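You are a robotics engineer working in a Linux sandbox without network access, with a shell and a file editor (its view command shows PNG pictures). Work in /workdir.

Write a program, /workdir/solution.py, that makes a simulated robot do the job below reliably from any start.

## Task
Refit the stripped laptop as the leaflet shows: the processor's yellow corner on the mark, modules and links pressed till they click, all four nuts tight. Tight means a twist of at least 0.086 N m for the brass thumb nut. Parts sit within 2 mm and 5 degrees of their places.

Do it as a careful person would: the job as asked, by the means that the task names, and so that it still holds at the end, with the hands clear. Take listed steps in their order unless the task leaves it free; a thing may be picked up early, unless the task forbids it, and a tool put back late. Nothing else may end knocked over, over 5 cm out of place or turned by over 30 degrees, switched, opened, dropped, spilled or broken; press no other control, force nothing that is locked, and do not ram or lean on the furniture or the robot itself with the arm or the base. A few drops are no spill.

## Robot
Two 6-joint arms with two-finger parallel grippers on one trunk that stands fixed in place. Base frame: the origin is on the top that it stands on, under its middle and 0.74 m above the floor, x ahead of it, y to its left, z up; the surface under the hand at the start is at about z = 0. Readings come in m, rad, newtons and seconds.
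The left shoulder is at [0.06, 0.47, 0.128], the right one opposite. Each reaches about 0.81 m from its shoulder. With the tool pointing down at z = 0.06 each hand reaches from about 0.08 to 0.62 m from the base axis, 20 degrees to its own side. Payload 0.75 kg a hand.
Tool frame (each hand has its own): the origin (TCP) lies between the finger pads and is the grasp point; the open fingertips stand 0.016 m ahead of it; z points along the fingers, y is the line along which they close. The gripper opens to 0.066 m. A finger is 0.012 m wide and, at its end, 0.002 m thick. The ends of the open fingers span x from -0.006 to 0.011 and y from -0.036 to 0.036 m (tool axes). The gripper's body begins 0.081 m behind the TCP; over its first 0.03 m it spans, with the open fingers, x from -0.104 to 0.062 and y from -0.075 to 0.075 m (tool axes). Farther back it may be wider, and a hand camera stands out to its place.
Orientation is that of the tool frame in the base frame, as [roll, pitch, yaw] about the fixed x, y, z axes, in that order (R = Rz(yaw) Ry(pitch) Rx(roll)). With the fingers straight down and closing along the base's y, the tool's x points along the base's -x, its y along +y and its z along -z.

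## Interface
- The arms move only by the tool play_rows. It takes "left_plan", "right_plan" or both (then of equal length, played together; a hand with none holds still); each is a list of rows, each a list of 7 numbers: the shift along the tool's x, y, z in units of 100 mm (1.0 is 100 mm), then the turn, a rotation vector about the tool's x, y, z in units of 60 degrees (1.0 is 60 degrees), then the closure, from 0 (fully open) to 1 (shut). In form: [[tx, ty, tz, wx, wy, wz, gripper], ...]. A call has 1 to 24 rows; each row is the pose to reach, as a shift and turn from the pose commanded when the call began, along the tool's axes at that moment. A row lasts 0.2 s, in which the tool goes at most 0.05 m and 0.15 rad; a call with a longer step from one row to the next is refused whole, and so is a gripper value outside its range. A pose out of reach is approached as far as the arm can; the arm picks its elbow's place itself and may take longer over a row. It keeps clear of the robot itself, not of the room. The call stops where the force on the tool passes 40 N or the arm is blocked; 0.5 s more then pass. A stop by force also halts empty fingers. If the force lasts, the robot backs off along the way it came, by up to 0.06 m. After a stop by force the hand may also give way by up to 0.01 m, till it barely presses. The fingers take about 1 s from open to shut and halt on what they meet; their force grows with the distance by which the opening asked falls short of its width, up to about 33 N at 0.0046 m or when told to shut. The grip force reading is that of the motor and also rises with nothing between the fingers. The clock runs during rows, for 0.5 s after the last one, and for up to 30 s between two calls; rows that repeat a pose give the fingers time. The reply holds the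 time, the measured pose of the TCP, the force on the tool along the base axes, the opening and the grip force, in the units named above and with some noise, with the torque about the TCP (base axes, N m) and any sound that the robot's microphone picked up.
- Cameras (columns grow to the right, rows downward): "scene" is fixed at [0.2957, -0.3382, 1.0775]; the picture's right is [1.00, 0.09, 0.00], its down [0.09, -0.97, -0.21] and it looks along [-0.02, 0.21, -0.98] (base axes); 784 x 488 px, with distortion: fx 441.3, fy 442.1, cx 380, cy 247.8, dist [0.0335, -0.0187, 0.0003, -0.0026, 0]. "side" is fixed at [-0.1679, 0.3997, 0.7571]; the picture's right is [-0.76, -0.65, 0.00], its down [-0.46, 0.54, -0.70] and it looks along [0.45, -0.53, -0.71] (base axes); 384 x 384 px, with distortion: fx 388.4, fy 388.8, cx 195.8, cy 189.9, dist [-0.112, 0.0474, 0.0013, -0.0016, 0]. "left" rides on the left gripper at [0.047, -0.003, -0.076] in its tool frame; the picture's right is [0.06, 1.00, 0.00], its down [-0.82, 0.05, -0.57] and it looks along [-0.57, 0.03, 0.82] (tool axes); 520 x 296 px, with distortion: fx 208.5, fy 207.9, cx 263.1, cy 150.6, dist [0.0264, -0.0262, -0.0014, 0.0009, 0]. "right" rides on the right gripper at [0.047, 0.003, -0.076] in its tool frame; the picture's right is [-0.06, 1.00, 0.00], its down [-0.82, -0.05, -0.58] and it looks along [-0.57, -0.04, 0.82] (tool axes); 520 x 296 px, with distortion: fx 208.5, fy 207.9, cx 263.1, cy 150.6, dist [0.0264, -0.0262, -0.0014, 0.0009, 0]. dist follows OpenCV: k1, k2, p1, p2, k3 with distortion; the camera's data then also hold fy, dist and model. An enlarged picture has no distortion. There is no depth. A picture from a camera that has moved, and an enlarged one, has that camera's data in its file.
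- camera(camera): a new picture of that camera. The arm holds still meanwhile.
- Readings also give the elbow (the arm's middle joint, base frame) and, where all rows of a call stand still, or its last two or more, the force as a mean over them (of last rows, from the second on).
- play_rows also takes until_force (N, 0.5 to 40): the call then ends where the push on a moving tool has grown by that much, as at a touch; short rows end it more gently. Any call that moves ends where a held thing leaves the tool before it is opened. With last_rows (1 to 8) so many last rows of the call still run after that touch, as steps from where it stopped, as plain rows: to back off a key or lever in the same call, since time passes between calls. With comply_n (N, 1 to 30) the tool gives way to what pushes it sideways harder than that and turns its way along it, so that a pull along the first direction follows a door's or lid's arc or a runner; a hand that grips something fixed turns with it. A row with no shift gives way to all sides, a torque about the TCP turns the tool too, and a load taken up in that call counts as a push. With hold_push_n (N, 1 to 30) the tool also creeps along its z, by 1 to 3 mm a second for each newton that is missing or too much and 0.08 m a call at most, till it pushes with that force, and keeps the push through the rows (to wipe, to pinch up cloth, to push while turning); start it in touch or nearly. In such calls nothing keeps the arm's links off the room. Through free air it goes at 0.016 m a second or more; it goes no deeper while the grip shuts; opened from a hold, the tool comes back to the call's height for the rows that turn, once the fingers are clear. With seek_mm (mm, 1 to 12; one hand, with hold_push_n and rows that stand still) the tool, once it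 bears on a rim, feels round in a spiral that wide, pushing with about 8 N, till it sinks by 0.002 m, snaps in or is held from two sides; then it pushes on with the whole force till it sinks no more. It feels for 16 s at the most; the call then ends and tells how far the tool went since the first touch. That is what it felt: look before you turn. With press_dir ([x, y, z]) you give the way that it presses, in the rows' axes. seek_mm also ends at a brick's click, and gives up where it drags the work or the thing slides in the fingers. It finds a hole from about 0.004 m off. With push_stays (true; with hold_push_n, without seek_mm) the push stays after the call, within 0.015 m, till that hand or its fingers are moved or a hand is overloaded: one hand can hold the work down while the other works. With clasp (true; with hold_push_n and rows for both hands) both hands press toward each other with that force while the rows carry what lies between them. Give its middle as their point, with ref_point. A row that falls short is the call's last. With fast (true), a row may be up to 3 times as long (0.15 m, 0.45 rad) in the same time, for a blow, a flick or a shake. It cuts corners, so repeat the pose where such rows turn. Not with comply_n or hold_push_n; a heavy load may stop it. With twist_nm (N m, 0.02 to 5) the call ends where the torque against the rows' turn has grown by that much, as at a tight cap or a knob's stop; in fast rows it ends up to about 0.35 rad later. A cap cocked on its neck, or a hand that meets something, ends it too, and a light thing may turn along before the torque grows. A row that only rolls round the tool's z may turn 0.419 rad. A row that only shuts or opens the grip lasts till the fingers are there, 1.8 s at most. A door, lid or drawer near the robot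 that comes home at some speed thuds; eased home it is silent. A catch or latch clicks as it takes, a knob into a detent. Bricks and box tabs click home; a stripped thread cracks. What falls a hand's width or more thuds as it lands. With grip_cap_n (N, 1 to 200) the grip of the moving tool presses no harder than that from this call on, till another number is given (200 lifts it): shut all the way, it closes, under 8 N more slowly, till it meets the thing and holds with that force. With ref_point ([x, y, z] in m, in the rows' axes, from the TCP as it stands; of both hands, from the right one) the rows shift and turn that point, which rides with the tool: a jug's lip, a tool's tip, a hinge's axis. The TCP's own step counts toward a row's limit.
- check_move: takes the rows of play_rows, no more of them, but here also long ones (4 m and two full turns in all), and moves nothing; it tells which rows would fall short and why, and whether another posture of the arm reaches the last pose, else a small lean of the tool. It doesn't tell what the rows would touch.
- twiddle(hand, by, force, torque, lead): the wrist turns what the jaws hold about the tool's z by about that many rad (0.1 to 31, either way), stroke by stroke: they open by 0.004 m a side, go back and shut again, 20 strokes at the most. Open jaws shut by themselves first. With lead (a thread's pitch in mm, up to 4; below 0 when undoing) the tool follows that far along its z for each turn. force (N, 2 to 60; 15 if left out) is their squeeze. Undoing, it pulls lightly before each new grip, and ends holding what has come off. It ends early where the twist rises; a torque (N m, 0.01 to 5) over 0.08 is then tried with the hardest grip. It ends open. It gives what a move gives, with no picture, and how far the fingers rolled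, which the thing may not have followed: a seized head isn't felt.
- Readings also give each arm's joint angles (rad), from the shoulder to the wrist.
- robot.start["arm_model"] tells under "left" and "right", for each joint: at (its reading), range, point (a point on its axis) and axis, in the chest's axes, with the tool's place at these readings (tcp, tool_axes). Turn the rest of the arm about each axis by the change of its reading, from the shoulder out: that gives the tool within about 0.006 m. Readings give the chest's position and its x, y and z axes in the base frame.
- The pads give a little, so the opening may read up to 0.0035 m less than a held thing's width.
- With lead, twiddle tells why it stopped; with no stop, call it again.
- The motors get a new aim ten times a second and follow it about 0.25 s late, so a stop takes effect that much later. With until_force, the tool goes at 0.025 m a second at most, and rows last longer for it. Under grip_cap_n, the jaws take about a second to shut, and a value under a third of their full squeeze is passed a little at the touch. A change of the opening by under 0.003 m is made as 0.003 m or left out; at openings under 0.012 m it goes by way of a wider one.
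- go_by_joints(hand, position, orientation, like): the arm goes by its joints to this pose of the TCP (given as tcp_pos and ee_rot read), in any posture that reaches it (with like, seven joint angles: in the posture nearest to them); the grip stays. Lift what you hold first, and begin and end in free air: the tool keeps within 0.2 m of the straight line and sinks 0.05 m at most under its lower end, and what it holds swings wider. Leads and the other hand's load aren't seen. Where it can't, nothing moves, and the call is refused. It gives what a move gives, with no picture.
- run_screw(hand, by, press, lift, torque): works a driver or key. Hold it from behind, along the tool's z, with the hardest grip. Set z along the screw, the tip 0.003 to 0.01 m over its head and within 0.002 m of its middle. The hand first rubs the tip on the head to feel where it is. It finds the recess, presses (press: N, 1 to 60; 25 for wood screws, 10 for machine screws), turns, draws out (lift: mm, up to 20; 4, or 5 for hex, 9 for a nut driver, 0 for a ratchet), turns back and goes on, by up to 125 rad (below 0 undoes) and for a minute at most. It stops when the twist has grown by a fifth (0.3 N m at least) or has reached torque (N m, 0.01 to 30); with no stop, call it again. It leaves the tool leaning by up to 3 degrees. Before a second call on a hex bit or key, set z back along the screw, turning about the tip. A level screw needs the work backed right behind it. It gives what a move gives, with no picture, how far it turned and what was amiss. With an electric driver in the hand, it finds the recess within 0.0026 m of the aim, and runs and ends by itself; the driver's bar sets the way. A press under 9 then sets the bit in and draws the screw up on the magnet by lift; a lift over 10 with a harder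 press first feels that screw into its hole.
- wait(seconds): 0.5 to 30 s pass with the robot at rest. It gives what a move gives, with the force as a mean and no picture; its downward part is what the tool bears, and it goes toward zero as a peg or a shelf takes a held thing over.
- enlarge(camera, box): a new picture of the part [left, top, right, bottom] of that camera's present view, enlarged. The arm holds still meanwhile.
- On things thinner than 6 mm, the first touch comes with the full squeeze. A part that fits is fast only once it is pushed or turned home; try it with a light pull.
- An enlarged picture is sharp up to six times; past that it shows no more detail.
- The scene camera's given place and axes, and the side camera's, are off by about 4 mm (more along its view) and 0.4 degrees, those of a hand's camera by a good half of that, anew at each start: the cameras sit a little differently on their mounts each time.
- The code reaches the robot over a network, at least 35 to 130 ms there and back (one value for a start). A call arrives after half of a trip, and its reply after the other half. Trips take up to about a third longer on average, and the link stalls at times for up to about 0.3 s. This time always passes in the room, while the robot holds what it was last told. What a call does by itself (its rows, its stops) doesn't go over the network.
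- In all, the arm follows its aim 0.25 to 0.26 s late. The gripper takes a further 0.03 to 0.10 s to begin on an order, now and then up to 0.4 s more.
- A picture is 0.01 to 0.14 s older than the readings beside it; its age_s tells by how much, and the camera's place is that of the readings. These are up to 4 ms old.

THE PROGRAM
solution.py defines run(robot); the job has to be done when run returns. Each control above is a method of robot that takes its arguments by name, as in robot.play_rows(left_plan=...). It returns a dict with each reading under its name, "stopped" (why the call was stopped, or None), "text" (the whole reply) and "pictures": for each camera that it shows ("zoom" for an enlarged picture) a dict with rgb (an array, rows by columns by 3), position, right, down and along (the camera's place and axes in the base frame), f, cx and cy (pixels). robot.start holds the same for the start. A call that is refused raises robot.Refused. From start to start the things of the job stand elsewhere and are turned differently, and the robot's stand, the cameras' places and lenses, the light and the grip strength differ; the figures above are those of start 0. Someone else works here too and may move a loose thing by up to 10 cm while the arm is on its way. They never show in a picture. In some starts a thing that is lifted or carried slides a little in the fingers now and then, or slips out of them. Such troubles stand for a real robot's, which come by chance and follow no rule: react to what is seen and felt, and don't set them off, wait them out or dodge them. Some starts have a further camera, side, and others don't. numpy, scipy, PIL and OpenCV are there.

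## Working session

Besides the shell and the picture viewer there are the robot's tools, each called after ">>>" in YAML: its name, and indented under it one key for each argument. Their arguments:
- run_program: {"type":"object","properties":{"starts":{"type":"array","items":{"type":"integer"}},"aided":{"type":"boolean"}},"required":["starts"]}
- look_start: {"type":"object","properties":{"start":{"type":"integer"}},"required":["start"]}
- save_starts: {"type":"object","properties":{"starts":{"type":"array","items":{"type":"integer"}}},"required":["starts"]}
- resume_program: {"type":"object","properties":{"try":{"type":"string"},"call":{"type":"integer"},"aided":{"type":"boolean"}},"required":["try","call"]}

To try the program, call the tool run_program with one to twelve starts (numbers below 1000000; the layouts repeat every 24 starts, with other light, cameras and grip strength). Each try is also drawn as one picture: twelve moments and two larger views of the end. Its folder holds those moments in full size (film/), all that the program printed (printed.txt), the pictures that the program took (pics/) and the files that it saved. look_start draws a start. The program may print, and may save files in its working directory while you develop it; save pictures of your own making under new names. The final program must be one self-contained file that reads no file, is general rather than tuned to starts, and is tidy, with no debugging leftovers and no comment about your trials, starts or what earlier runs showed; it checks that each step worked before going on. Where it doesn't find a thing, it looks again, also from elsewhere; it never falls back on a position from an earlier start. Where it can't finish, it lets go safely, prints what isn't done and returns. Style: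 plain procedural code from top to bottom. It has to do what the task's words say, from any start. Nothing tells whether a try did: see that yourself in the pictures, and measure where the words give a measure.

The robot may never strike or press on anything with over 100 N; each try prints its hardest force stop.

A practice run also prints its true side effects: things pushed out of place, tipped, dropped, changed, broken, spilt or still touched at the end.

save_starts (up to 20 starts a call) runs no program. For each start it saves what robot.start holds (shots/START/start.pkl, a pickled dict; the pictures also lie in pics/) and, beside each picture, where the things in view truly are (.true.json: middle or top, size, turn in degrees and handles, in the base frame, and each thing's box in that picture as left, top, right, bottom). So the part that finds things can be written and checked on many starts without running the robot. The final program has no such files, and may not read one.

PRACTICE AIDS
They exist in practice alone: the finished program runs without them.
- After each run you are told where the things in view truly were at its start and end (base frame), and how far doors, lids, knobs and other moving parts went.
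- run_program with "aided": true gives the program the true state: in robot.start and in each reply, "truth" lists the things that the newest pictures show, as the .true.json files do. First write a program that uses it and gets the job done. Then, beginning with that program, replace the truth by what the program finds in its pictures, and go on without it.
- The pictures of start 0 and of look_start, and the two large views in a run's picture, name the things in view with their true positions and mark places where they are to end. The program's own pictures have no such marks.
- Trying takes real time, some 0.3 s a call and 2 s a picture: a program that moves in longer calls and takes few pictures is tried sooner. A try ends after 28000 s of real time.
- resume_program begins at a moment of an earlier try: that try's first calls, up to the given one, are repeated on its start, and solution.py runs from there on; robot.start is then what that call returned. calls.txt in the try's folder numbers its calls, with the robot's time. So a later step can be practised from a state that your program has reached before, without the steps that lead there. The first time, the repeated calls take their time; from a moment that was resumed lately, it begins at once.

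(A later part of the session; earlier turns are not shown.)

>>> run_program:
  starts: [26,33,46,28,32,45,31,34,35,36,37,39]

```text
start 26: the program ran to its end; ended at 2344 s after 1820 calls; force stops 0; side effects: none; picture: runs/027_start26/film.png
truly, at the start (base frame, m): blower fan middle [0.394, 0.191, 0.014], turned -90.0 degrees; blue marked speaker middle [0.164, 0.263, 0.011], turned 89.0 degrees; blower fan middle [0.394, -0.273, 0.014], turned -90.0 degrees; red marked speaker middle [0.189, -0.253, 0.014], turned 88.0 degrees; processor middle [0.381, -0.356, 0.017], turned -90.0 degrees; copper heat sink middle [0.464, -0.041, 0.017], turned -90.0 degrees; purple port board middle [0.306, -0.355, 0.02], turned -90.0 degrees; flat battery middle [0.474, 0.259, 0.015], turned -90.0 degrees; memory module middle [0.393, 0.289, 0.018], turned -90.0 degrees; solid state drive middle [0.473, -0.281, 0.019], turned -90.0 degrees; memory module middle [0.331, 0.289, 0.018], turned -90.0 degrees; solid state drive middle [0.472, -0.396, 0.019], turned -91.0 degrees; radio card middle [0.269, 0.289, 0.018], turned -90.0 degrees; yellow link middle [0.497, -0.418, 0.012], turned 68.0 degrees; red link middle [0.223, -0.446, 0.012], turned 151.0 degrees; brass thumb nut middle [0.177, 0.212, 0.007], turned -92.0 degrees
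truly, at the end (base frame, m): blower fan middle [0.373, 0.077, 0.023], turned -90.0 degrees; blue marked speaker middle [0.233, 0.09, 0.023], turned -90.0 degrees; blower fan middle [0.373, -0.163, 0.023], turned -90.0 degrees; red marked speaker middle [0.234, -0.177, 0.023], turned -90.0 degrees; processor middle [0.368, -0.042, 0.025], turned -90.0 degrees; copper heat sink middle [0.379, -0.043, 0.026], turned -90.0 degrees; purple port board middle [0.316, -0.172, 0.022], turned -90.0 degrees; flat battery middle [0.242, -0.043, 0.024], turned -90.0 degrees; memory module middle [0.316, -0.083, 0.025], turned -90.0 degrees; solid state drive middle [0.32, 0.076, 0.027], turned -90.0 degrees; memory module middle [0.316, -0.003, 0.025], turned -91.0 degrees; solid state drive middle [0.282, 0.076, 0.027], turned -90.0 degrees; radio card middle [0.275, -0.163, 0.025], turned -90.0 degrees; yellow link middle [0.497, -0.418, 0.012], turned 68.0 degrees; red link middle [0.223, -0.446, 0.012], turned 151.0 degrees; brass thumb nut middle [0.177, 0.212, 0.007], turned -92.0 degrees
Not done: a nut is not fitted; a red link is not fitted; a yellow link is not fitted

start 33: the program ran to its end; ended at 3975 s after 3470 calls; force stops 0; side effects: none; picture: runs/027_start33/film.png
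truly, at the start (base frame, m): blower fan middle [0.394, 0.191, 0.014], turned -90.0 degrees; blue marked speaker middle [0.093, 0.258, 0.006], turned 132.0 degrees; blower fan middle [0.373, -0.251, 0.014], turned 160.0 degrees; red marked speaker middle [0.099, -0.031, 0.006], turned 80.0 degrees; processor middle [0.381, -0.356, 0.017], turned -90.0 degrees; copper heat sink middle [0.464, -0.041, 0.017], turned -90.0 degrees; purple port board middle [0.306, -0.355, 0.02], turned -90.0 degrees; flat battery middle [0.531, 0.291, 0.013], turned 3.0 degrees; memory module middle [0.393, 0.289, 0.018], turned -90.0 degrees; solid state drive middle [0.473, -0.281, 0.019], turned -90.0 degrees; memory module middle [0.331, 0.289, 0.018], turned -90.0 degrees; solid state drive middle [0.473, -0.396, 0.019], turned -90.0 degrees; radio card middle [0.269, 0.289, 0.018], turned -90.0 degrees; yellow link middle [0.377, -0.45, 0.012], turned -21.0 degrees; red link middle [0.192, -0.399, 0.012], turned 36.0 degrees; brass thumb nut middle [0.178, 0.153, 0.007], turned 89.0 degrees
truly, at the end (base frame, m): blower fan middle [0.373, 0.08, 0.023], turned -90.0 degrees; blue marked speaker middle [0.234, 0.094, 0.023], turned -90.0 degrees; blower fan middle [0.372, -0.16, 0.023], turned -90.0 degrees; red marked speaker middle [0.232, -0.173, 0.023], turned -90.0 degrees; processor middle [0.367, -0.039, 0.025], turned -90.0 degrees; copper heat sink middle [0.378, -0.04, 0.026], turned -90.0 degrees; purple port board middle [0.315, -0.168, 0.022], turned -90.0 degrees; flat battery middle [0.241, -0.039, 0.024], turned -90.0 degrees; memory module middle [0.316, -0.08, 0.025], turned -90.0 degrees; solid state drive middle [0.32, 0.079, 0.027], turned -91.0 degrees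; memory module middle [0.316, 0.0, 0.025], turned -90.0 degrees; solid state drive middle [0.282, 0.079, 0.027], turned -90.0 degrees; radio card middle [0.274, -0.16, 0.025], turned -91.0 degrees; yellow link middle [0.377, -0.449, 0.012], turned -21.0 degrees; red link middle [0.192, -0.398, 0.012], turned 36.0 degrees; brass thumb nut middle [0.254, 0.06, 0.024], turned -89.0 degrees
Not done: a nut is not fitted; a red link is not fitted; a yellow link is not fitted

start 46: the program ran to its end; ended at 2480 s after 2183 calls; force stops 0; side effects: none; picture: runs/027_start46/film.png
truly, at the start (base frame, m): blower fan middle [0.394, 0.191, 0.014], turned -90.0 degrees; blue marked speaker middle [0.2, 0.188, 0.014], turned -99.0 degrees; blower fan middle [0.4, -0.493, 0.011], turned 18.0 degrees; red marked speaker middle [0.099, -0.055, 0.006], turned -151.0 degrees; processor middle [0.381, -0.356, 0.017], turned -90.0 degrees; copper heat sink middle [0.464, -0.041, 0.017], turned -90.0 degrees; purple port board middle [0.306, -0.355, 0.02], turned -90.0 degrees; flat battery middle [0.474, 0.259, 0.015], turned -90.0 degrees; memory module middle [0.393, 0.289, 0.018], turned -90.0 degrees; solid state drive middle [0.473, -0.281, 0.019], turned -90.0 degrees; memory module middle [0.331, 0.289, 0.018], turned -90.0 degrees; solid state drive middle [0.473, -0.396, 0.019], turned -90.0 degrees; radio card middle [0.269, 0.289, 0.018], turned -90.0 degrees; yellow link middle [0.483, -0.49, 0.004], turned 167.0 degrees; red link middle [0.511, -0.265, 0.012], turned 174.0 degrees; brass thumb nut middle [0.288, 0.192, 0.013], turned 109.0 degrees
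truly, at the end (base frame, m): blower fan middle [0.373, 0.079, 0.023], turned -90.0 degrees; blue marked speaker middle [0.234, 0.093, 0.023], turned -90.0 degrees; blower fan middle [0.372, -0.162, 0.023], turned -90.0 degrees; red marked speaker middle [0.233, -0.175, 0.023], turned -90.0 degrees; processor middle [0.367, -0.041, 0.025], turned -90.0 degrees; copper heat sink middle [0.378, -0.042, 0.026], turned -90.0 degrees; purple port board middle [0.315, -0.171, 0.022], turned -89.0 degrees; flat battery middle [0.229, -0.042, 0.034], turned -94.0 degrees; memory module middle [0.316, -0.081, 0.025], turned -90.0 degrees; solid state drive middle [0.32, 0.078, 0.027], turned -90.0 degrees; memory module middle [0.316, -0.001, 0.025], turned -90.0 degrees; solid state drive middle [0.282, 0.078, 0.027], turned -91.0 degrees; radio card middle [0.273, -0.161, 0.025], turned -89.0 degrees; yellow link middle [0.483, -0.49, 0.004], turned 167.0 degrees; red link middle [0.511, -0.265, 0.012], turned 174.0 degrees; brass thumb nut middle [0.351, -0.074, 0.034], turned -64.0 degrees
Not done: a battery is not fitted; a nut is not fitted; a nut is not fitted; a red link is not fitted; a yellow link is not fitted

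start 28: the program ran to its end; ended at 1644 s after 1442 calls; force stops 0; side effects: none; picture: runs/027_start28/film.png
truly, at the start (base frame, m): blower fan middle [0.394, 0.191, 0.014], turned -90.0 degrees; blue marked speaker middle [0.155, 0.281, 0.01], turned 98.0 degrees; blower fan middle [0.394, -0.273, 0.014], turned -90.0 degrees; red marked speaker middle [0.02, -0.187, 0.006], turned 83.0 degrees; processor middle [0.381, -0.356, 0.017], turned -90.0 degrees; copper heat sink middle [0.464, -0.041, 0.017], turned -90.0 degrees; purple port board middle [0.306, -0.355, 0.02], turned -90.0 degrees; flat battery middle [0.535, 0.286, 0.013], turned -173.0 degrees; memory module middle [0.393, 0.289, 0.018], turned -90.0 degrees; solid state drive middle [0.473, -0.281, 0.019], turned -90.0 degrees; memory module middle [0.331, 0.289, 0.018], turned -90.0 degrees; solid state drive middle [0.473, -0.396, 0.019], turned -90.0 degrees; radio card middle [0.269, 0.289, 0.018], turned -90.0 degrees; yellow link middle [0.314, -0.45, 0.012], turned 170.0 degrees; red link middle [0.418, -0.447, 0.012], turned -155.0 degrees; brass thumb nut middle [0.202, 0.175, 0.013], turned -113.0 degrees
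truly, at the end (base frame, m): blower fan middle [0.372, 0.079, 0.023], turned -90.0 degrees; blue marked speaker middle [0.233, 0.093, 0.023], turned -90.0 degrees; blower fan middle [0.373, -0.161, 0.023], turned -90.0 degrees; red marked speaker middle [0.233, -0.175, 0.023], turned -90.0 degrees; processor middle [0.367, -0.041, 0.025], turned -90.0 degrees; copper heat sink middle [0.378, -0.042, 0.026], turned -90.0 degrees; purple port board middle [0.315, -0.17, 0.022], turned -90.0 degrees; flat battery middle [0.536, 0.285, 0.013], turned -173.0 degrees; memory module middle [0.393, 0.289, 0.018], turned -90.0 degrees; solid state drive middle [0.32, 0.078, 0.027], turned -89.0 degrees; memory module middle [0.331, 0.289, 0.018], turned -90.0 degrees; solid state drive middle [0.526, -0.274, 0.011], turned -90.0 degrees; radio card middle [0.274, -0.161, 0.025], turned -90.0 degrees; yellow link middle [0.314, -0.45, 0.012], turned 170.0 degrees; red link middle [0.418, -0.447, 0.012], turned -155.0 degrees; brass thumb nut middle [0.351, -0.008, 0.034], turned -31.0 degrees
Not done: a drive is not fitted; a memory module is not fitted; a memory module is not fitted; a battery is not fitted; a nut is not fitted; a nut is not fitted; a red link is not fitted; a yellow link is not fitted

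start 32: the program ran to its end; ended at 2736 s after 2407 calls; force stops 0; side effects: none; picture: runs/027_start32/film.png
truly, at the start (base frame, m): blower fan middle [0.394, 0.141, 0.014], turned -90.0 degrees; blue marked speaker middle [0.293, 0.127, 0.014], turned -90.0 degrees; blower fan middle [0.336, -0.543, 0.011], turned 40.0 degrees; red marked speaker middle [0.293, -0.308, 0.014], turned -90.0 degrees; processor middle [0.381, -0.406, 0.017], turned -90.0 degrees; copper heat sink middle [0.464, -0.091, 0.017], turned -90.0 degrees; purple port board middle [0.306, -0.405, 0.02], turned -90.0 degrees; flat battery middle [0.474, 0.209, 0.015], turned -90.0 degrees; memory module middle [0.393, 0.239, 0.018], turned -90.0 degrees; solid state drive middle [0.473, -0.331, 0.019], turned -90.0 degrees; memory module middle [0.331, 0.239, 0.018], turned -90.0 degrees; solid state drive middle [0.473, -0.446, 0.019], turned -90.0 degrees; radio card middle [0.269, 0.239, 0.018], turned -90.0 degrees; yellow link middle [0.436, -0.509, 0.012], turned 81.0 degrees; red link middle [0.29, -0.45, 0.012], turned -117.0 degrees; brass thumb nut middle [0.128, 0.05, 0.005], turned 160.0 degrees
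truly, at the end (base frame, m): blower fan middle [0.373, 0.031, 0.023], turned -90.0 degrees; blue marked speaker middle [0.234, 0.044, 0.023], turned -90.0 degrees; blower fan middle [0.373, -0.208, 0.023], turned -90.0 degrees; red marked speaker middle [0.233, -0.223, 0.023], turned -90.0 degrees; processor middle [0.368, -0.089, 0.025], turned -90.0 degrees; copper heat sink middle [0.379, -0.09, 0.026], turned -90.0 degrees; purple port board middle [0.316, -0.218, 0.022], turned -90.0 degrees; flat battery middle [0.474, 0.21, 0.015], turned -90.0 degrees; memory module middle [0.314, -0.049, 0.031], turned -90.0 degrees; solid state drive middle [0.32, 0.03, 0.027], turned -91.0 degrees; memory module middle [0.309, -0.049, 0.027], turned -88.0 degrees; solid state drive middle [0.282, 0.03, 0.027], turned -90.0 degrees; radio card middle [0.275, -0.209, 0.025], turned -90.0 degrees; yellow link middle [0.436, -0.508, 0.012], turned 81.0 degrees; red link middle [0.29, -0.45, 0.012], turned -117.0 degrees; brass thumb nut middle [0.128, 0.05, 0.005], turned 160.0 degrees
Not done: a memory module is not fitted; a memory module is not fitted; a battery is not fitted; a nut is not fitted; a nut is not fitted; a red link is not fitted; a yellow link is not fitted

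start 45: the program ran to its end; ended at 2878 s after 2188 calls; force stops 0; side effects: none; picture: runs/027_start45/film.png
truly, at the start (base frame, m): blower fan middle [0.394, 0.241, 0.014], turned -90.0 degrees; blue marked speaker middle [0.02, 0.143, 0.006], turned 86.0 degrees; blower fan middle [0.394, -0.223, 0.014], turned -90.0 degrees; red marked speaker middle [0.089, -0.213, 0.006], turned 168.0 degrees; processor middle [0.381, -0.306, 0.017], turned -90.0 degrees; copper heat sink middle [0.464, 0.009, 0.017], turned -90.0 degrees; purple port board middle [0.306, -0.305, 0.02], turned -90.0 degrees; flat battery middle [0.474, 0.309, 0.015], turned -90.0 degrees; memory module middle [0.393, 0.339, 0.018], turned -90.0 degrees; solid state drive middle [0.473, -0.231, 0.019], turned -90.0 degrees; memory module middle [0.331, 0.339, 0.018], turned -90.0 degrees; solid state drive middle [0.473, -0.346, 0.019], turned -90.0 degrees; radio card middle [0.269, 0.339, 0.018], turned -90.0 degrees; yellow link middle [0.298, -0.413, 0.012], turned -62.0 degrees; red link middle [0.45, -0.417, 0.012], turned -154.0 degrees; brass thumb nut middle [0.289, 0.251, 0.013], turned -65.0 degrees
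truly, at the end (base frame, m): blower fan middle [0.375, 0.13, 0.023], turned -90.0 degrees; blue marked speaker middle [0.236, 0.144, 0.023], turned -90.0 degrees; blower fan middle [0.375, -0.11, 0.023], turned -90.0 degrees; red marked speaker middle [0.236, -0.124, 0.023], turned -90.0 degrees; processor middle [0.369, 0.011, 0.025], turned -90.0 degrees; copper heat sink middle [0.381, 0.01, 0.026], turned -90.0 degrees; purple port board middle [0.317, -0.119, 0.022], turned -90.0 degrees; flat battery middle [0.243, 0.01, 0.023], turned -90.0 degrees; memory module middle [0.318, -0.03, 0.025], turned -90.0 degrees; solid state drive middle [0.322, 0.129, 0.027], turned -91.0 degrees; memory module middle [0.318, 0.05, 0.025], turned -90.0 degrees; solid state drive middle [0.284, 0.129, 0.027], turned -91.0 degrees; radio card middle [0.276, -0.11, 0.025], turned -91.0 degrees; yellow link middle [0.317, -0.086, 0.027], turned -90.0 degrees; red link middle [0.278, 0.01, 0.027], turned -90.0 degrees; brass thumb nut middle [0.353, -0.023, 0.034], turned 19.0 degrees
All parts are fitted.

start 31: the program ran to its end; ended at 2385 s after 1890 calls; force stops 1, the hardest at 40 N; side effects: none; picture: runs/027_start31/film.png
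truly, at the start (base frame, m): blower fan middle [0.394, 0.141, 0.014], turned -90.0 degrees; blue marked speaker middle [0.285, 0.153, 0.014], turned 83.0 degrees; blower fan middle [0.214, -0.487, 0.014], turned 166.0 degrees; red marked speaker middle [0.021, -0.228, 0.006], turned 52.0 degrees; processor middle [0.381, -0.406, 0.017], turned -90.0 degrees; copper heat sink middle [0.464, -0.091, 0.017], turned -90.0 degrees; purple port board middle [0.306, -0.405, 0.02], turned -90.0 degrees; flat battery middle [0.474, 0.209, 0.015], turned -90.0 degrees; memory module middle [0.393, 0.239, 0.018], turned -90.0 degrees; solid state drive middle [0.473, -0.331, 0.019], turned -90.0 degrees; memory module middle [0.331, 0.239, 0.018], turned -90.0 degrees; solid state drive middle [0.473, -0.446, 0.019], turned -90.0 degrees; radio card middle [0.269, 0.239, 0.018], turned -90.0 degrees; yellow link middle [0.542, -0.481, 0.004], turned 175.0 degrees; red link middle [0.293, -0.493, 0.012], turned 118.0 degrees; brass thumb nut middle [0.063, 0.167, 0.005], turned 123.0 degrees
truly, at the end (base frame, m): blower fan middle [0.375, 0.031, 0.023], turned -91.0 degrees; blue marked speaker middle [0.236, 0.046, 0.023], turned -91.0 degrees; blower fan middle [0.373, -0.209, 0.023], turned -90.0 degrees; red marked speaker middle [0.233, -0.222, 0.023], turned -90.0 degrees; processor middle [0.369, -0.089, 0.025], turned -90.0 degrees; copper heat sink middle [0.38, -0.09, 0.026], turned -90.0 degrees; purple port board middle [0.315, -0.218, 0.022], turned -90.0 degrees; flat battery middle [0.242, -0.088, 0.023], turned -90.0 degrees; memory module middle [0.317, -0.129, 0.025], turned -91.0 degrees; solid state drive middle [0.322, 0.03, 0.027], turned -91.0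 degrees; memory module middle [0.318, -0.049, 0.025], turned -91.0 degrees; solid state drive middle [0.284, 0.031, 0.027], turned -90.0 degrees; radio card middle [0.275, -0.208, 0.025], turned -91.0 degrees; yellow link middle [0.316, -0.185, 0.027], turned -90.0 degrees; red link middle [0.277, -0.088, 0.027], turned -90.0 degrees; brass thumb nut middle [0.236, -0.189, 0.034], turned 27.0 degrees
All parts are fitted.

start 34: the program ran to its end; ended at 966 s after 896 calls; force stops 0; side effects: none; picture: runs/027_start34/film.png
truly, at the start (base frame, m): blower fan middle [0.394, 0.091, 0.014], turned -90.0 degrees; blue marked speaker middle [0.207, 0.12, 0.014], turned 169.0 degrees; blower fan middle [0.339, -0.349, 0.014], turned -76.0 degrees; red marked speaker middle [0.082, -0.268, 0.006], turned 7.0 degrees; processor middle [0.381, -0.456, 0.017], turned -90.0 degrees; copper heat sink middle [0.464, -0.141, 0.017], turned -90.0 degrees; purple port board middle [0.306, -0.455, 0.02], turned -90.0 degrees; flat battery middle [0.474, 0.159, 0.015], turned -90.0 degrees; memory module middle [0.393, 0.189, 0.018], turned -90.0 degrees; solid state drive middle [0.473, -0.381, 0.019], turned -90.0 degrees; memory module middle [0.331, 0.189, 0.018], turned -90.0 degrees; solid state drive middle [0.473, -0.496, 0.019], turned -90.0 degrees; radio card middle [0.269, 0.189, 0.018], turned -90.0 degrees; yellow link middle [0.262, -0.549, 0.012], turned 177.0 degrees; red link middle [0.199, -0.52, 0.012], turned 104.0 degrees; brass thumb nut middle [0.114, -0.06, 0.005], turned -16.0 degrees
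truly, at the end (base frame, m): blower fan middle [0.373, -0.021, 0.023], turned -90.0 degrees; blue marked speaker middle [0.233, -0.008, 0.023], turned -90.0 degrees; blower fan middle [0.373, -0.261, 0.023], turned -90.0 degrees; red marked speaker middle [0.233, -0.275, 0.023], turned -90.0 degrees; processor middle [0.381, -0.456, 0.017], turned -90.0 degrees; copper heat sink middle [0.464, -0.141, 0.017], turned -90.0 degrees; purple port board middle [0.306, -0.455, 0.02], turned -90.0 degrees; flat battery middle [0.474, 0.159, 0.015], turned -90.0 degrees; memory module middle [0.393, 0.189, 0.018], turned -90.0 degrees; solid state drive middle [0.473, -0.381, 0.019], turned -90.0 degrees; memory module middle [0.331, 0.189, 0.018], turned -90.0 degrees; solid state drive middle [0.473, -0.496, 0.019], turned -90.0 degrees; radio card middle [0.269, 0.189, 0.018], turned -90.0 degrees; yellow link middle [0.262, -0.549, 0.012], turned 177.0 degrees; red link middle [0.199, -0.52, 0.012], turned 104.0 degrees; brass thumb nut middle [0.114, 0.038, 0.005], turned 86.0 degrees
Not done: a port board is not fitted; a processor is not fitted; a heat sink is not fitted; a nut is not fitted; a nut is not fitted; a radio card is not fitted; a drive is not fitted; a drive is not fitted; a memory module is not fitted; a memory module is not fitted; a battery is not fitted; a nut is not fitted; a nut is not fitted; a red link is not fitted; a yellow link is not fitted

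start 35: the program ran to its end; ended at 2414 s after 1942 calls; force stops 0; side effects: none; picture: runs/027_start35/film.png
truly, at the start (base frame, m): blower fan middle [0.424, 0.204, 0.014], turned 147.0 degrees; blue marked speaker middle [0.067, 0.106, 0.006], turned 111.0 degrees; blower fan middle [0.394, -0.273, 0.014], turned -90.0 degrees; red marked speaker middle [0.197, -0.264, 0.014], turned -18.0 degrees; processor middle [0.381, -0.356, 0.017], turned -90.0 degrees; copper heat sink middle [0.464, -0.041, 0.017], turned -90.0 degrees; purple port board middle [0.306, -0.355, 0.02], turned -90.0 degrees; flat battery middle [0.541, 0.304, 0.013], turned -16.0 degrees; memory module middle [0.393, 0.289, 0.018], turned -90.0 degrees; solid state drive middle [0.473, -0.281, 0.019], turned -90.0 degrees; memory module middle [0.331, 0.289, 0.018], turned -90.0 degrees; solid state drive middle [0.473, -0.396, 0.019], turned -90.0 degrees; radio card middle [0.269, 0.289, 0.018], turned -90.0 degrees; yellow link middle [0.374, -0.393, 0.012], turned 39.0 degrees; red link middle [0.445, -0.454, 0.012], turned -155.0 degrees; brass thumb nut middle [0.128, 0.038, 0.005], turned -133.0 degrees
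truly, at the end (base frame, m): blower fan middle [0.372, 0.076, 0.023], turned -90.0 degrees; blue marked speaker middle [0.233, 0.09, 0.023], turned -90.0 degrees; blower fan middle [0.372, -0.164, 0.023], turned -90.0 degrees; red marked speaker middle [0.233, -0.177, 0.023], turned -90.0 degrees; processor middle [0.367, -0.043, 0.025], turned -90.0 degrees; copper heat sink middle [0.378, -0.044, 0.026], turned -90.0 degrees; purple port board middle [0.315, -0.173, 0.022], turned -90.0 degrees; flat battery middle [0.241, -0.044, 0.024], turned -90.0 degrees; memory module middle [0.315, -0.004, 0.025], turned -90.0 degrees; solid state drive middle [0.319, 0.075, 0.027], turned -90.0 degrees; memory module middle [0.315, -0.084, 0.025], turned -90.0 degrees; solid state drive middle [0.281, 0.075, 0.027], turned -90.0 degrees; radio card middle [0.273, -0.164, 0.025], turned -90.0 degrees; yellow link middle [0.374, -0.393, 0.012], turned 39.0 degrees; red link middle [0.445, -0.454, 0.012], turned -155.0 degrees; brass thumb nut middle [0.35, -0.011, 0.034], turned -159.0 degrees
Not done: a nut is not fitted; a red link is not fitted; a yellow link is not fitted

start 36: the program ran to its end; ended at 2326 s after 1759 calls; force stops 0; side effects: none; picture: runs/027_start36/film.png
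truly, at the start (base frame, m): blower fan middle [0.394, 0.191, 0.014], turned -90.0 degrees; blue marked speaker middle [0.073, 0.111, 0.006], turned 6.0 degrees; blower fan middle [0.353, -0.492, 0.011], turned 92.0 degrees; red marked speaker middle [0.067, -0.164, 0.006], turned 133.0 degrees; processor middle [0.381, -0.356, 0.017], turned -90.0 degrees; copper heat sink middle [0.464, -0.041, 0.017], turned -90.0 degrees; purple port board middle [0.306, -0.355, 0.02], turned -90.0 degrees; flat battery middle [0.474, 0.259, 0.015], turned -90.0 degrees; memory module middle [0.393, 0.289, 0.018], turned -90.0 degrees; solid state drive middle [0.473, -0.281, 0.019], turned -90.0 degrees; memory module middle [0.331, 0.289, 0.018], turned -90.0 degrees; solid state drive middle [0.473, -0.396, 0.019], turned -90.0 degrees; radio card middle [0.269, 0.289, 0.018], turned -90.0 degrees; yellow link middle [0.513, -0.424, 0.012], turned 170.0 degrees; red link middle [0.291, -0.404, 0.012], turned 56.0 degrees; brass thumb nut middle [0.136, 0.155, 0.005], turned -19.0 degrees
truly, at the end (base frame, m): blower fan middle [0.373, 0.079, 0.023], turned -90.0 degrees; blue marked speaker middle [0.233, 0.094, 0.023], turned -90.0 degrees; blower fan middle [0.372, -0.16, 0.023], turned -90.0 degrees; red marked speaker middle [0.233, -0.174, 0.023], turned -90.0 degrees; processor middle [0.367, -0.04, 0.025], turned -90.0 degrees; copper heat sink middle [0.378, -0.041, 0.026], turned -90.0 degrees; purple port board middle [0.315, -0.169, 0.022], turned -90.0 degrees; flat battery middle [0.241, -0.041, 0.023], turned -90.0 degrees; memory module middle [0.316, -0.081, 0.025], turned -91.0 degrees; solid state drive middle [0.32, 0.078, 0.027], turned -90.0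 degrees; memory module middle [0.316, -0.001, 0.025], turned -90.0 degrees; solid state drive middle [0.282, 0.078, 0.027], turned -91.0 degrees; radio card middle [0.274, -0.161, 0.025], turned -90.0 degrees; yellow link middle [0.315, -0.137, 0.027], turned -90.0 degrees; red link middle [0.276, -0.041, 0.027], turned -90.0 degrees; brass thumb nut middle [0.235, 0.06, 0.034], turned 17.0 degrees
All parts are fitted.

start 37: the program ran to its end; ended at 2285 s after 1780 calls; force stops 0; side effects: none; picture: runs/027_start37/film.png
truly, at the start (base frame, m): blower fan middle [0.394, 0.191, 0.014], turned -90.0 degrees; blue marked speaker middle [0.279, 0.221, 0.014], turned -73.0 degrees; blower fan middle [0.301, -0.496, 0.011], turned -76.0 degrees; red marked speaker middle [0.194, -0.313, 0.014], turned -176.0 degrees; processor middle [0.381, -0.356, 0.017], turned -90.0 degrees; copper heat sink middle [0.464, -0.041, 0.017], turned -90.0 degrees; purple port board middle [0.306, -0.355, 0.02], turned -90.0 degrees; flat battery middle [0.474, 0.259, 0.015], turned -90.0 degrees; memory module middle [0.393, 0.289, 0.018], turned -90.0 degrees; solid state drive middle [0.473, -0.281, 0.019], turned -90.0 degrees; memory module middle [0.331, 0.289, 0.018], turned -90.0 degrees; solid state drive middle [0.473, -0.396, 0.019], turned -90.0 degrees; radio card middle [0.269, 0.289, 0.018], turned -90.0 degrees; yellow link middle [0.499, -0.387, 0.012], turned -4.0 degrees; red link middle [0.401, -0.467, 0.012], turned -146.0 degrees; brass thumb nut middle [0.186, 0.23, 0.013], turned -104.0 degrees
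truly, at the end (base frame, m): blower fan middle [0.372, 0.079, 0.023], turned -90.0 degrees; blue marked speaker middle [0.234, 0.093, 0.023], turned -90.0 degrees; blower fan middle [0.372, -0.162, 0.023], turned -90.0 degrees; red marked speaker middle [0.233, -0.175, 0.023], turned -90.0 degrees; processor middle [0.367, -0.041, 0.025], turned -90.0 degrees; copper heat sink middle [0.379, -0.042, 0.026], turned -90.0 degrees; purple port board middle [0.315, -0.17, 0.022], turned -91.0 degrees; flat battery middle [0.241, -0.041, 0.023], turned -90.0 degrees; memory module middle [0.316, -0.082, 0.025], turned -91.0 degrees; solid state drive middle [0.32, 0.077, 0.027], turned -90.0 degrees; memory module middle [0.316, -0.002, 0.025], turned -90.0 degrees; solid state drive middle [0.282, 0.078, 0.027], turned -90.0 degrees; radio card middle [0.274, -0.161, 0.025], turned -92.0 degrees; yellow link middle [0.315, -0.138, 0.027], turned -90.0 degrees; red link middle [0.276, -0.041, 0.027], turned -90.0 degrees; brass thumb nut middle [0.235, -0.142, 0.034], turned 71.0 degrees
All parts are fitted.

start 39: the program ran to its end; ended at 2797 s after 2163 calls; force stops 0; side effects: none; picture: runs/027_start39/film.png
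truly, at the start (base frame, m): blower fan middle [0.394, 0.191, 0.014], turned -90.0 degrees; blue marked speaker middle [0.036, 0.232, 0.006], turned -19.0 degrees; blower fan middle [0.337, -0.252, 0.014], turned 11.0 degrees; red marked speaker middle [0.075, -0.269, 0.006], turned -107.0 degrees; processor middle [0.381, -0.356, 0.017], turned -90.0 degrees; copper heat sink middle [0.464, -0.041, 0.017], turned -90.0 degrees; purple port board middle [0.306, -0.355, 0.02], turned -90.0 degrees; flat battery middle [0.474, 0.259, 0.015], turned -90.0 degrees; memory module middle [0.393, 0.289, 0.018], turned -90.0 degrees; solid state drive middle [0.473, -0.281, 0.019], turned -90.0 degrees; memory module middle [0.331, 0.289, 0.018], turned -90.0 degrees; solid state drive middle [0.473, -0.396, 0.019], turned -90.0 degrees; radio card middle [0.269, 0.289, 0.018], turned -90.0 degrees; yellow link middle [0.427, -0.458, 0.012], turned -10.0 degrees; red link middle [0.23, -0.42, 0.012], turned 87.0 degrees; brass thumb nut middle [0.243, 0.176, 0.013], turned 84.0 degrees
truly, at the end (base frame, m): blower fan middle [0.373, 0.078, 0.023], turned -90.0 degrees; blue marked speaker middle [0.234, 0.092, 0.023], turned -90.0 degrees; blower fan middle [0.373, -0.162, 0.023], turned -90.0 degrees; red marked speaker middle [0.234, -0.176, 0.023], turned -90.0 degrees; processor middle [0.368, -0.042, 0.025], turned -90.0 degrees; copper heat sink middle [0.379, -0.043, 0.026], turned -90.0 degrees; purple port board middle [0.316, -0.171, 0.022], turned -91.0 degrees; flat battery middle [0.242, -0.043, 0.023], turned -90.0 degrees; memory module middle [0.316, -0.082, 0.025], turned -89.0 degrees; solid state drive middle [0.32, 0.077, 0.027], turned -90.0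 degrees; memory module middle [0.316, -0.002, 0.025], turned -89.0 degrees; solid state drive middle [0.282, 0.077, 0.027], turned -90.0 degrees; radio card middle [0.275, -0.162, 0.025], turned -90.0 degrees; yellow link middle [0.316, -0.138, 0.027], turned -89.0 degrees; red link middle [0.276, -0.042, 0.027], turned -91.0 degrees; brass thumb nut middle [0.351, -0.009, 0.034], turned -167.0 degrees
All parts are fitted.
```

```bash
cd /workdir && python dev/s.py 27 | awk '/^[a-z]/{n=$0} /BAD|spotF [1-9]|take [0-9]\/[1-9]|take [2-9]/{print n, $0}' | cut -c1-170
```

```text
blue speaker 0     027:26   OK  [-138.0 -76.1 17.3 h-0.6 t0.5]         75s n56    take 1/1 spotF 1 lower 2 push 0 F7
blue speaker 0     027:35   OK  [-137.5 -76.1 17.4 h0.1 t0.4]         102s n56    take 2/0 spotF 0 lower 5 push 0 F8
blue speaker 0     027:45   OK  [-138.1 -75.6 17.1 h-0.1 t0.5]        148s n56    take 2/0 spotF 0 lower 8 push 0 F12
red speaker 0     027:28   OK  [137.9 -76.2 17.6 h0.0 t0.3]          108s n138   take 2/0 spotF 0 lower 6 push 0 F10
fan 0     027:34   OK  [-120.2 66.1 16.4 h0.0 t0.4]          215s n183   take 2/0 spotF 2 lower 12 push 0 F13
port board 0     027:34   BAD                                       393s n500   take 0/0 spotF 0 lower 0 push 0 F0
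processor 0     027:31   OK  [0.3 62.2 22.4 h-0.3 t0.9]             71s n471   take 2/0 spotF 0 lower 3 push 0 F6
processor 0     027:39   OK  [0.5 61.5 22.5 h-0.2 t1.3]             91s n341   take 2/0 spotF 0 lower 5 push 0 F11
heat sink 0     027:39   OK  [-0.3 61.6 19.0 h-0.1 t0.2]            82s n435   take 1/1 spotF 0 lower 3 push 0 F5
nut 0     027:26   OK  [33.3 46.3 29.6 h0.5 t0.3]            386s n387   take 2/0 spotF 0 lower 12 push 0 F12
nut 0     027:28   OK  [33.3 46.0 29.8 h0.2 t0.3]            357s n454   take 2/0 spotF 0 lower 12 push 0 F10
nut 0     027:31   OK  [33.2 45.9 29.8 h-0.1 t0.1]           358s n587   take 2/0 spotF 0 lower 11 push 0 F12
nut 0     027:35   OK  [33.2 46.2 29.5 h0.2 t0.3]            340s n447   take 2/0 spotF 0 lower 11 push 0 F11
nut 0     027:37   OK  [33.3 45.9 29.3 h-0.1 t0.5]           362s n360   take 2/0 spotF 0 lower 12 push 0 F12
nut 0     027:45   OK  [33.3 46.1 29.9 h0.4 t0.7]            385s n487   take 2/0 spotF 0 lower 11 push 0 F10
nut 0     027:46   OK  [33.1 46.0 29.0 h-0.2 t0.4]           415s n391   take 3/0 spotF 1 lower 13 push 0 F10
nut 1     027:26   OK  [-32.8 45.9 29.9 h0.4 t0.3]           418s n630   take 2/3 spotF 0 lower 13 push 0 F12
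nut 1     027:32   OK  [-33.1 46.0 29.5 h0.1 t0.3]           378s n535   take 2/0 spotF 0 lower 12 push 0 F10
nut 1     027:33   OK  [-33.1 45.8 29.8 h-0.2 t0.1]          359s n562   take 2/0 spotF 1 lower 11 push 0 F12
nut 1     027:35   OK  [-32.9 45.5 30.1 h-0.4 t0.3]          346s n671   take 2/0 spotF 0 lower 11 push 0 F10
nut 1     027:37   OK  [-32.9 45.9 29.6 h0.2 t0.1]           338s n597   take 2/0 spotF 0 lower 11 push 0 F10
nut 1     027:45   OK  [-33.3 45.9 29.9 h-0.2 t0.1]          384s n725   take 2/1 spotF 1 lower 11 push 0 F9
nut 1     027:46   OK  [-32.9 46.1 29.2 h-0.5 t0.6]          457s n666   take 3/3 spotF 0 lower 20 push 0 F14
radio card 0     027:31   OK  [119.8 -30.9 23.5 h-0.1 t0.5]          89s n1000  take 2/0 spotF 0 lower 4 push 0 F12
radio card 0     027:32   OK  [119.9 -31.0 23.3 h-0.4 t0.4]         202s n757   take 2/0 spotF 2 lower 5 push 1 F6
radio card 0     027:45   OK  [120.1 -31.1 23.4 h-1.2 t0.6]         163s n959   take 3/0 spotF 0 lower 8 push 1 F14
drive 0     027:28   OK  [-117.9 14.9 23.7 h0.6 t0.9]          126s n933   take 2/1 spotF 0 lower 6 push 5 F26
drive 1     027:28   BAD                                       285s n1074  take 0/0 spotF 0 lower 0 push 0 F0
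memory module 0     027:32   BAD                                      1257s n1082  take 13/1 spotF 0 lower 101 push 0 F14
memory module 0     027:33   OK  [-40.0 11.2 22.8 h0.1 t0.8]           157s n1021  take 3/0 spotF 0 lower 8 push 4 F22
memory module 0     027:35   OK  [-39.9 11.2 22.5 h0.2 t1.2]            87s n1085  take 2/0 spotF 0 lower 4 push 3 F16
memory module 0     027:46   OK  [-39.9 11.1 22.7 h-0.0 t1.3]          100s n1233  take 2/0 spotF 0 lower 5 push 3 F17
battery 0     027:46   BAD                                       757s n1431  take 5/1 spotF 0 lower 41 push 0 F13
nut 2     027:31   OK  [100.9 -70.6 30.4 h-0.2 t0.3]         350s n1375  take 2/0 spotF 0 lower 11 push 0 F13
nut 2     027:33   OK  [101.4 -70.1 30.2 h0.2 t0.6]          383s n2853  take 2/0 spotF 0 lower 11 push 0 F13
nut 2     027:35   OK  [101.6 -70.3 30.3 h-0.1 t0.3]         454s n1330  take 4/0 spotF 0 lower 15 push 0 F10
nut 2     027:36   OK  [101.4 -70.3 30.3 h0.3 t0.2]          348s n1225  take 2/0 spotF 0 lower 11 push 0 F14
nut 2     027:37   OK  [101.5 -70.2 30.6 h0.2 t0.2]          358s n1213  take 2/0 spotF 0 lower 11 push 0 F13
nut 2     027:39   OK  [101.7 -70.4 31.2 h0.4 t0.4]          373s n1405  take 2/0 spotF 0 lower 11 push 0 F10
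nut 2     027:45   OK  [101.1 -70.0 31.2 h0.4 t0.3]          507s n1465  take 4/2 spotF 0 lower 17 push 0 F12
nut 3     027:26   BAD                                       340s n1493  take 0/10 spotF 0 lower 8 push 0 F16
nut 3     027:33   BAD                                       585s n3074  take 0/0 spotF 0 lower 0 push 0 F0
nut 3     027:35   BAD                                       345s n1623  take 0/0 spotF 7 lower 0 push 0 F2
nut 3     027:36   OK  [-101.2 -70.4 30.2 h0.2 t0.5]         332s n1446  take 2/0 spotF 0 lower 11 push 0 F12
nut 3     027:37   OK  [-101.0 -70.8 30.8 h-0.2 t0.5]        333s n1443  take 2/0 spotF 0 lower 11 push 0 F12
nut 3     027:39   OK  [-101.0 -70.4 30.3 h-0.1 t0.6]        356s n1618  take 2/0 spotF 0 lower 11 push 0 F12
nut 3     027:45   OK  [-101.0 -70.2 30.3 h-0.2 t0.2]        389s n1815  take 2/0 spotF 0 lower 11 push 0 F13
red link 0     027:39   OK  [0.0 -28.7 22.6 h-0.9 t1.8]           188s n1832  take 3/0 spotF 0 lower 9 push 2 F17
yellow link 0     027:39   OK  [95.5 9.8 23.0 h0.4 t1.0]             160s n2013  take 2/2 spotF 0 lower 7 push 2 F16
```

```bash
cd /workdir && sed -n '/===== port board/,$p' runs/027_start34/log.txt | grep -v -E "opening|travel|learn" | cut -c1-200 | head -70
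```

```text
 500    560  ===== port board 0
 502    562   park left
 504    565   park right
 514    565   match other [-1.0 -0.1 0.4 h0.0 t0.1] s0.33 d [-1.  -0.1  0.4][-0.1  0.   0. ] d100_other
 514    565   match other [-1.0 -0.1 0.4 h0.0 t0.1] s0.34 d [-1.  -0.1  0.4][-0.1  0.   0. ] d101_other
 514    565   survey 5s d102_survey
 516    575   park left
 518    578   park right
 528    578   match other [0.5 0.1 -0.2 h0.0 t0.0] s0.63 d [ 0.5  0.1 -0.2][0. 0. 0.] d103_other
 528    578   match other [0.5 0.1 -0.2 h0.0 t0.0] s0.64 d [ 0.5  0.1 -0.2][0. 0. 0.] d104_other
 528    578   survey 5s d105_survey
 530    588   park left
 532    591   park right
 542    591   match other [-0.4 -0.1 0.2 h-0.0 t0.0] s0.35 d [-0.4 -0.1  0.2][-0. -0. -0.] d106_other
 542    591   match other [-0.4 -0.1 0.2 h-0.0 t0.0] s0.35 d [-0.4 -0.1  0.2][-0. -0. -0.] d107_other
 542    591   survey 5s d108_survey
 544    600   park left
 546    604   park right
 556    604   match other [0.4 0.1 -0.2 h0.0 t0.0] s0.63 d [ 0.4  0.1 -0.2][0. 0. 0.] d109_other
 556    604   match other [0.4 0.1 -0.2 h0.0 t0.0] s0.62 d [ 0.4  0.1 -0.2][0. 0. 0.] d110_other
 556    604   survey 7s d111_survey
 558    619   park left
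 560    622   park right
 570    622   match other [-0.6 -0.1 0.3 h-0.0 t0.0] s0.34 d [-0.6 -0.1  0.3][-0. -0. -0.] d112_other
 570    622   match other [-0.8 -0.1 0.4 h-0.0 t0.0] s0.34 d [-0.8 -0.1  0.4][-0.  0. -0.] d113_other
 570    622   survey 9s d114_survey
 572    637   park left
 574    640   park right
 584    640   match other [0.6 0.1 -0.3 h0.0 t0.0] s0.62 d [ 0.6  0.1 -0.3][ 0. -0.  0.] d115_other
 584    640   match other [0.6 0.1 -0.3 h0.0 t0.0] s0.63 d [ 0.6  0.1 -0.3][0. 0. 0.] d116_other
 584    640   survey 7s d117_survey
 586    652   park left
 588    655   park right
 598    655   match other [-0.4 -0.1 0.2 h0.0 t0.0] s0.30 d [-0.4 -0.1  0.2][-0. -0.  0.] d118_other
 598    655   match other [-0.6 -0.1 0.3 h-0.0 t0.0] s0.30 d [-0.6 -0.1  0.3][-0. -0. -0.] d119_other
 598    655   survey 5s d120_survey
 600    665   park left
 602    668   park right
 612    668   match other [0.4 0.1 -0.2 h-0.0 t0.0] s0.62 d [ 0.4  0.1 -0.2][ 0. -0. -0.] d121_other
 612    668   match other [0.4 0.1 -0.2 h-0.0 t0.0] s0.62 d [ 0.4  0.1 -0.2][ 0.  0. -0.] d122_other
 612    668   survey 6s d123_survey
 614    679   park left
 616    682   park right
 626    682   match other [-0.4 -0.1 0.2 h-0.0 t0.0] s0.40 d [-0.4 -0.1  0.2][-0. -0. -0.] d124_other
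 626    682   match other [-0.5 -0.1 0.3 h-0.0 t0.0] s0.39 d [-0.5 -0.1  0.3][-0. -0. -0.] d125_other
 626    682   survey 5s d126_survey
 628    693   park left
 630    696   park right
 640    696   match other [0.4 0.1 -0.2 h0.0 t0.0] s0.61 d [ 0.4  0.1 -0.2][0. 0. 0.] d127_other
 640    696   match other [0.4 0.1 -0.2 h0.0 t0.0] s0.62 d [ 0.4  0.1 -0.2][0. 0. 0.] d128_other
 640    696   survey 5s d129_survey
 642    707   park left
 644    710   park right
 654    710   match other [-0.6 -0.1 0.3 h-0.0 t0.0] s0.33 d [-0.6 -0.1  0.3][-0. -0. -0.] d130_other
 654    710   match other [-0.6 -0.1 0.3 h-0.0 t0.0] s0.33 d [-0.6 -0.1  0.3][-0.  0. -0.] d131_other
 654    710   survey 6s d132_survey
 656    721   park left
 658    724   park right
 668    724   match other [0.6 0.1 -0.3 h-0.0 t0.0] s0.63 d [ 0.6  0.1 -0.3][ 0. -0. -0.] d133_other
 668    724   match other [0.6 0.1 -0.3 h0.0 t0.0] s0.62 d [ 0.6  0.1 -0.3][ 0. -0.  0.] d134_other
 668    724   survey 7s d135_survey
 670    736   park left
 672    739   park right
 682    739   match other [-0.6 -0.1 0.3 h0.0 t0.0] s0.34 d [-0.6 -0.1  0.3][-0.  0.  0.] d136_other
 682    739   match other [-0.8 -0.1 0.4 h0.0 t0.0] s0.32 d [-0.8 -0.1  0.4][-0.  0.  0.] d137_other
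 682    739   survey 7s d138_survey
 684    752   park left
 686    756   park right
 696    756   match other [0.6 0.1 -0.3 h0.0 t0.0] s0.62 d [ 0.6  0.1 -0.3][ 0. -0.  0.] d139_other
 696    756   match other [0.6 0.1 -0.3 h0.0 t0.0] s0.62 d [ 0.6  0.1 -0.3][0. 0. 0.] d140_other
```

```bash
cd /workdir && cat dev/m.py dev/t53.py; grep -v -E "opening|travel|learn" runs/027_start34/log.txt | cut -c1-160 | head -40; python dev/m.py 27:34 1 1500 102 105
```

```text
import sys,glob,numpy as np,cv2
from PIL import Image,ImageDraw
# m.py run ncol width n1 n2 ...
a=sys.argv[1].split(":");run=sorted(glob.glob(f"/workdir/runs/{int(a[0]):03d}_start{a[1] if len(a)>1 else chr(42)}"))[0];n=int(sys.argv[2]);w=int(sys.argv[3]);ims=[]
for k in sys.argv[4:]:
    f=glob.glob(f'{run}/d{int(k):03d}_*.jpg')[0];im=Image.open(f);im=im.resize((w,int(w*im.size[1]/im.size[0])),Image.LANCZOS);ImageDraw.Draw(im).text((3,3),f.split('/')[-1],fill=(255,255,0));ims.append(np.array(im))
h=max(i.shape[0] for i in ims);W=np.zeros((h*((len(ims)+n-1)//n),w*n,3),'u1')
for k,i in enumerate(ims): W[k//n*h:k//n*h+i.shape[0],k%n*w:k%n*w+w]=i
Image.fromarray(W).save('/tmp/a.jpg',quality=92)
exec(open("/workdir/dev/t21.py").read().split("if __name__")[0])
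for r in sys.argv[1:]:
    cell=cellof(r,sorted(int(f.split("cell")[1][:-4]) for f in glob.glob(rundir(r)+"/cell*.pkl"))[0])
    n=int(sorted(glob.glob(rundir(r)+"/d*survey.pkl"))[0].split("/d")[-1][:3]); v=ld(r,n)["view"]
    st=int(r.split(":")[1])%24; ref=mkcell(st)
    cell["kinds"]=K; cell["loose"]=[]; cell["mirages"]=[]; cell["fitted"]=[]
    SC={}; s0=sightings
    def sightings(*a):
        out=s0(*a)
        for p,s in out: SC[p.tobytes()]=s
        return out
    t=time.time(); survey(cell,v,carry(cell["laptop"], [0, 0.015, 0.009]), (0.32, 0.53)); sightings=s0; out=[]
    for t in cell["loose"]:
        L=inverse(cell["laptop"])@t["pose"]; d=min([norm((inverse(ref["laptop"])@o["pose"]-L)[:2,3]) for o in ref["loose"] if o["kind"]["name"]==t["kind"]["name"]]+[9])
        out.append(("T" if t["kind"]["toppled"] else "")+t["kind"]["name"][:4]+f"{SC[t['pose'].tobytes()]:.2f}"+(f"!!({L[0,3]/MM:.0f},{L[1,3]/MM:.0f})" if d>0.02 else ""))
    print(r,len(out),*out,flush=True)
   2      4  park left
   4      7  park right
  15      7  laptop [ 313.  -139.6    0. ] -89.69090876482025 1s
  15      7  match other [0.4 0.1 -7.8 h-0.0 t0.4] s0.37 d [ 0.4  0.1 -7.8][ 0.   0.4 -0. ] d001_other
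  15      7  match other [0.5 0.1 -7.8 h-0.0 t0.4] s0.37 d [ 0.5  0.1 -7.8][ 0.   0.4 -0. ] d002_other
  15      7  survey 41s d003_survey
  15      7      radiocard [-328.0 -36.1 13.7 h-0.2 t0.0]
  15      7      battery [-300.6 163.7 8.3 h0.1 t0.4]
  15      7      fan [-230.7 88.3 7.1 h0.1 t0.1]
  15      7      memorymodule [-328.1 26.3 13.5 h-0.0 t0.1]
  15      7      memorymodule [-329.5 88.3 14.5 h0.0 t0.5]
  15      7      drive [250.4 170.4 10.8 h-0.1 t0.3]
  15      7      heatsink [-0.2 146.9 7.9 h0.0 t0.1]
  15      7      drive [367.8 170.6 10.3 h-0.0 t0.2]
  15      7      bluespeaker [-261.8 -93.5 7.6 h-102.7 t0.3]
  35     67  calibrated True [ 13.7  -2.3  -2.3 -29.7  16.3   7.5   0.6   0.9  -3.   -0.9  -1.8  -5.9   7.3   2.   -0.6  -0.2   0.1   0.3   1.   -0.7  -0.2]
  37     75    park left
  57    102  calibrated True [ -7.3  -3.6   4.6  27.8  -5.1 -44.3  -2.4  -1.2   1.9   2.1  -2.6   4.9   7.9  -1.6  -0.1  -1.3  -1.    3.4   0.8  -0.1  -0. ]
  57    102  ===== blue speaker 0
  58    102   plan blue speaker [-261.8 -93.5 7.6 h-102.7 t0.3] left lean 0 cost 0.3 final True open 50 hold [ 0.   2.4 20. ] goal [-138.0 -76.0 17.0 h0.0 t0.0]
  60    109     park right
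  64    115    recognise bluespeaker [-264.1 -93.4 7.9 h-101.4 t0.3] s0.76 d [ 0.4 -2.3  0.3][-0.1 -0.1  1.3] d032_rbluespeaker
  64    115   spot -> True
  66    115   plan blue speaker [-264.1 -93.4 7.9 h-101.4 t0.3] left lean 10 cost 0.1 final True open 50 hold [ 0.   3.1 20.2] goal [-138.0 -76.0 17.0 h0.0 t0.0
  68    118    match bluespeaker [-264.4 -92.9 8.2 h-101.4 t1.0] s0.79 d [-0.4 -0.3  0.3][-0.6  0.2 -0. ] d033_bluespeaker
  76    125     steer True 7 off [ 0.2 -0.6  0.4] rot [ 0.2  0.3 -0.1] F [-0.8  0.9  1.6]
  77    126     lower 1 off [ 0.5 -0.9  0.3] rot [ 0.   0.1 -0.1] F [ 0.4 -1.3  2.5]
  78    127    grip -> True
  79    129   take -> True
  83    134    match bluespeaker [-138.2 -74.9 42.1 h0.1 t0.5] s0.71 d [-0.1  0.2  0.1][-0.3  0.2 -0.1] d035_bluespeaker
  94    143    steer True 11 off [ 0.5 -0.9  1.6] rot [ 0.3 -0.2 -0. ] F [ 0.2 -2.   1.5]
 100    147    lower 6 off [ 0.1 -0.4  1. ] rot [-0.   0.  -0.1] F [1.  2.4 9.3]
 100    147   put -> True
 106    153    match bluespeaker [-137.6 -76.0 17.4 h-0.1 t1.5] s0.78 d [0.4 0.  0.4][-1.4  0.4 -0.1] d037_bluespeaker
 106    153    match bluespeaker [-137.6 -76.0 17.4 h-0.1 t1.5] s0.78 d [ 0.  -0.1 -0.6][-1.4  0.4 -0.2] d038_bluespeaker
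 106    153   inspect -> [0.4 0.4 0.1 1.5]
 106    153   settle True None
 106    153  RESULT blue speaker 0 True [-137.6 -76.0 17.4 h-0.1 t1.5] 
 106    153  ===== red speaker 0
 108    159   park left
```

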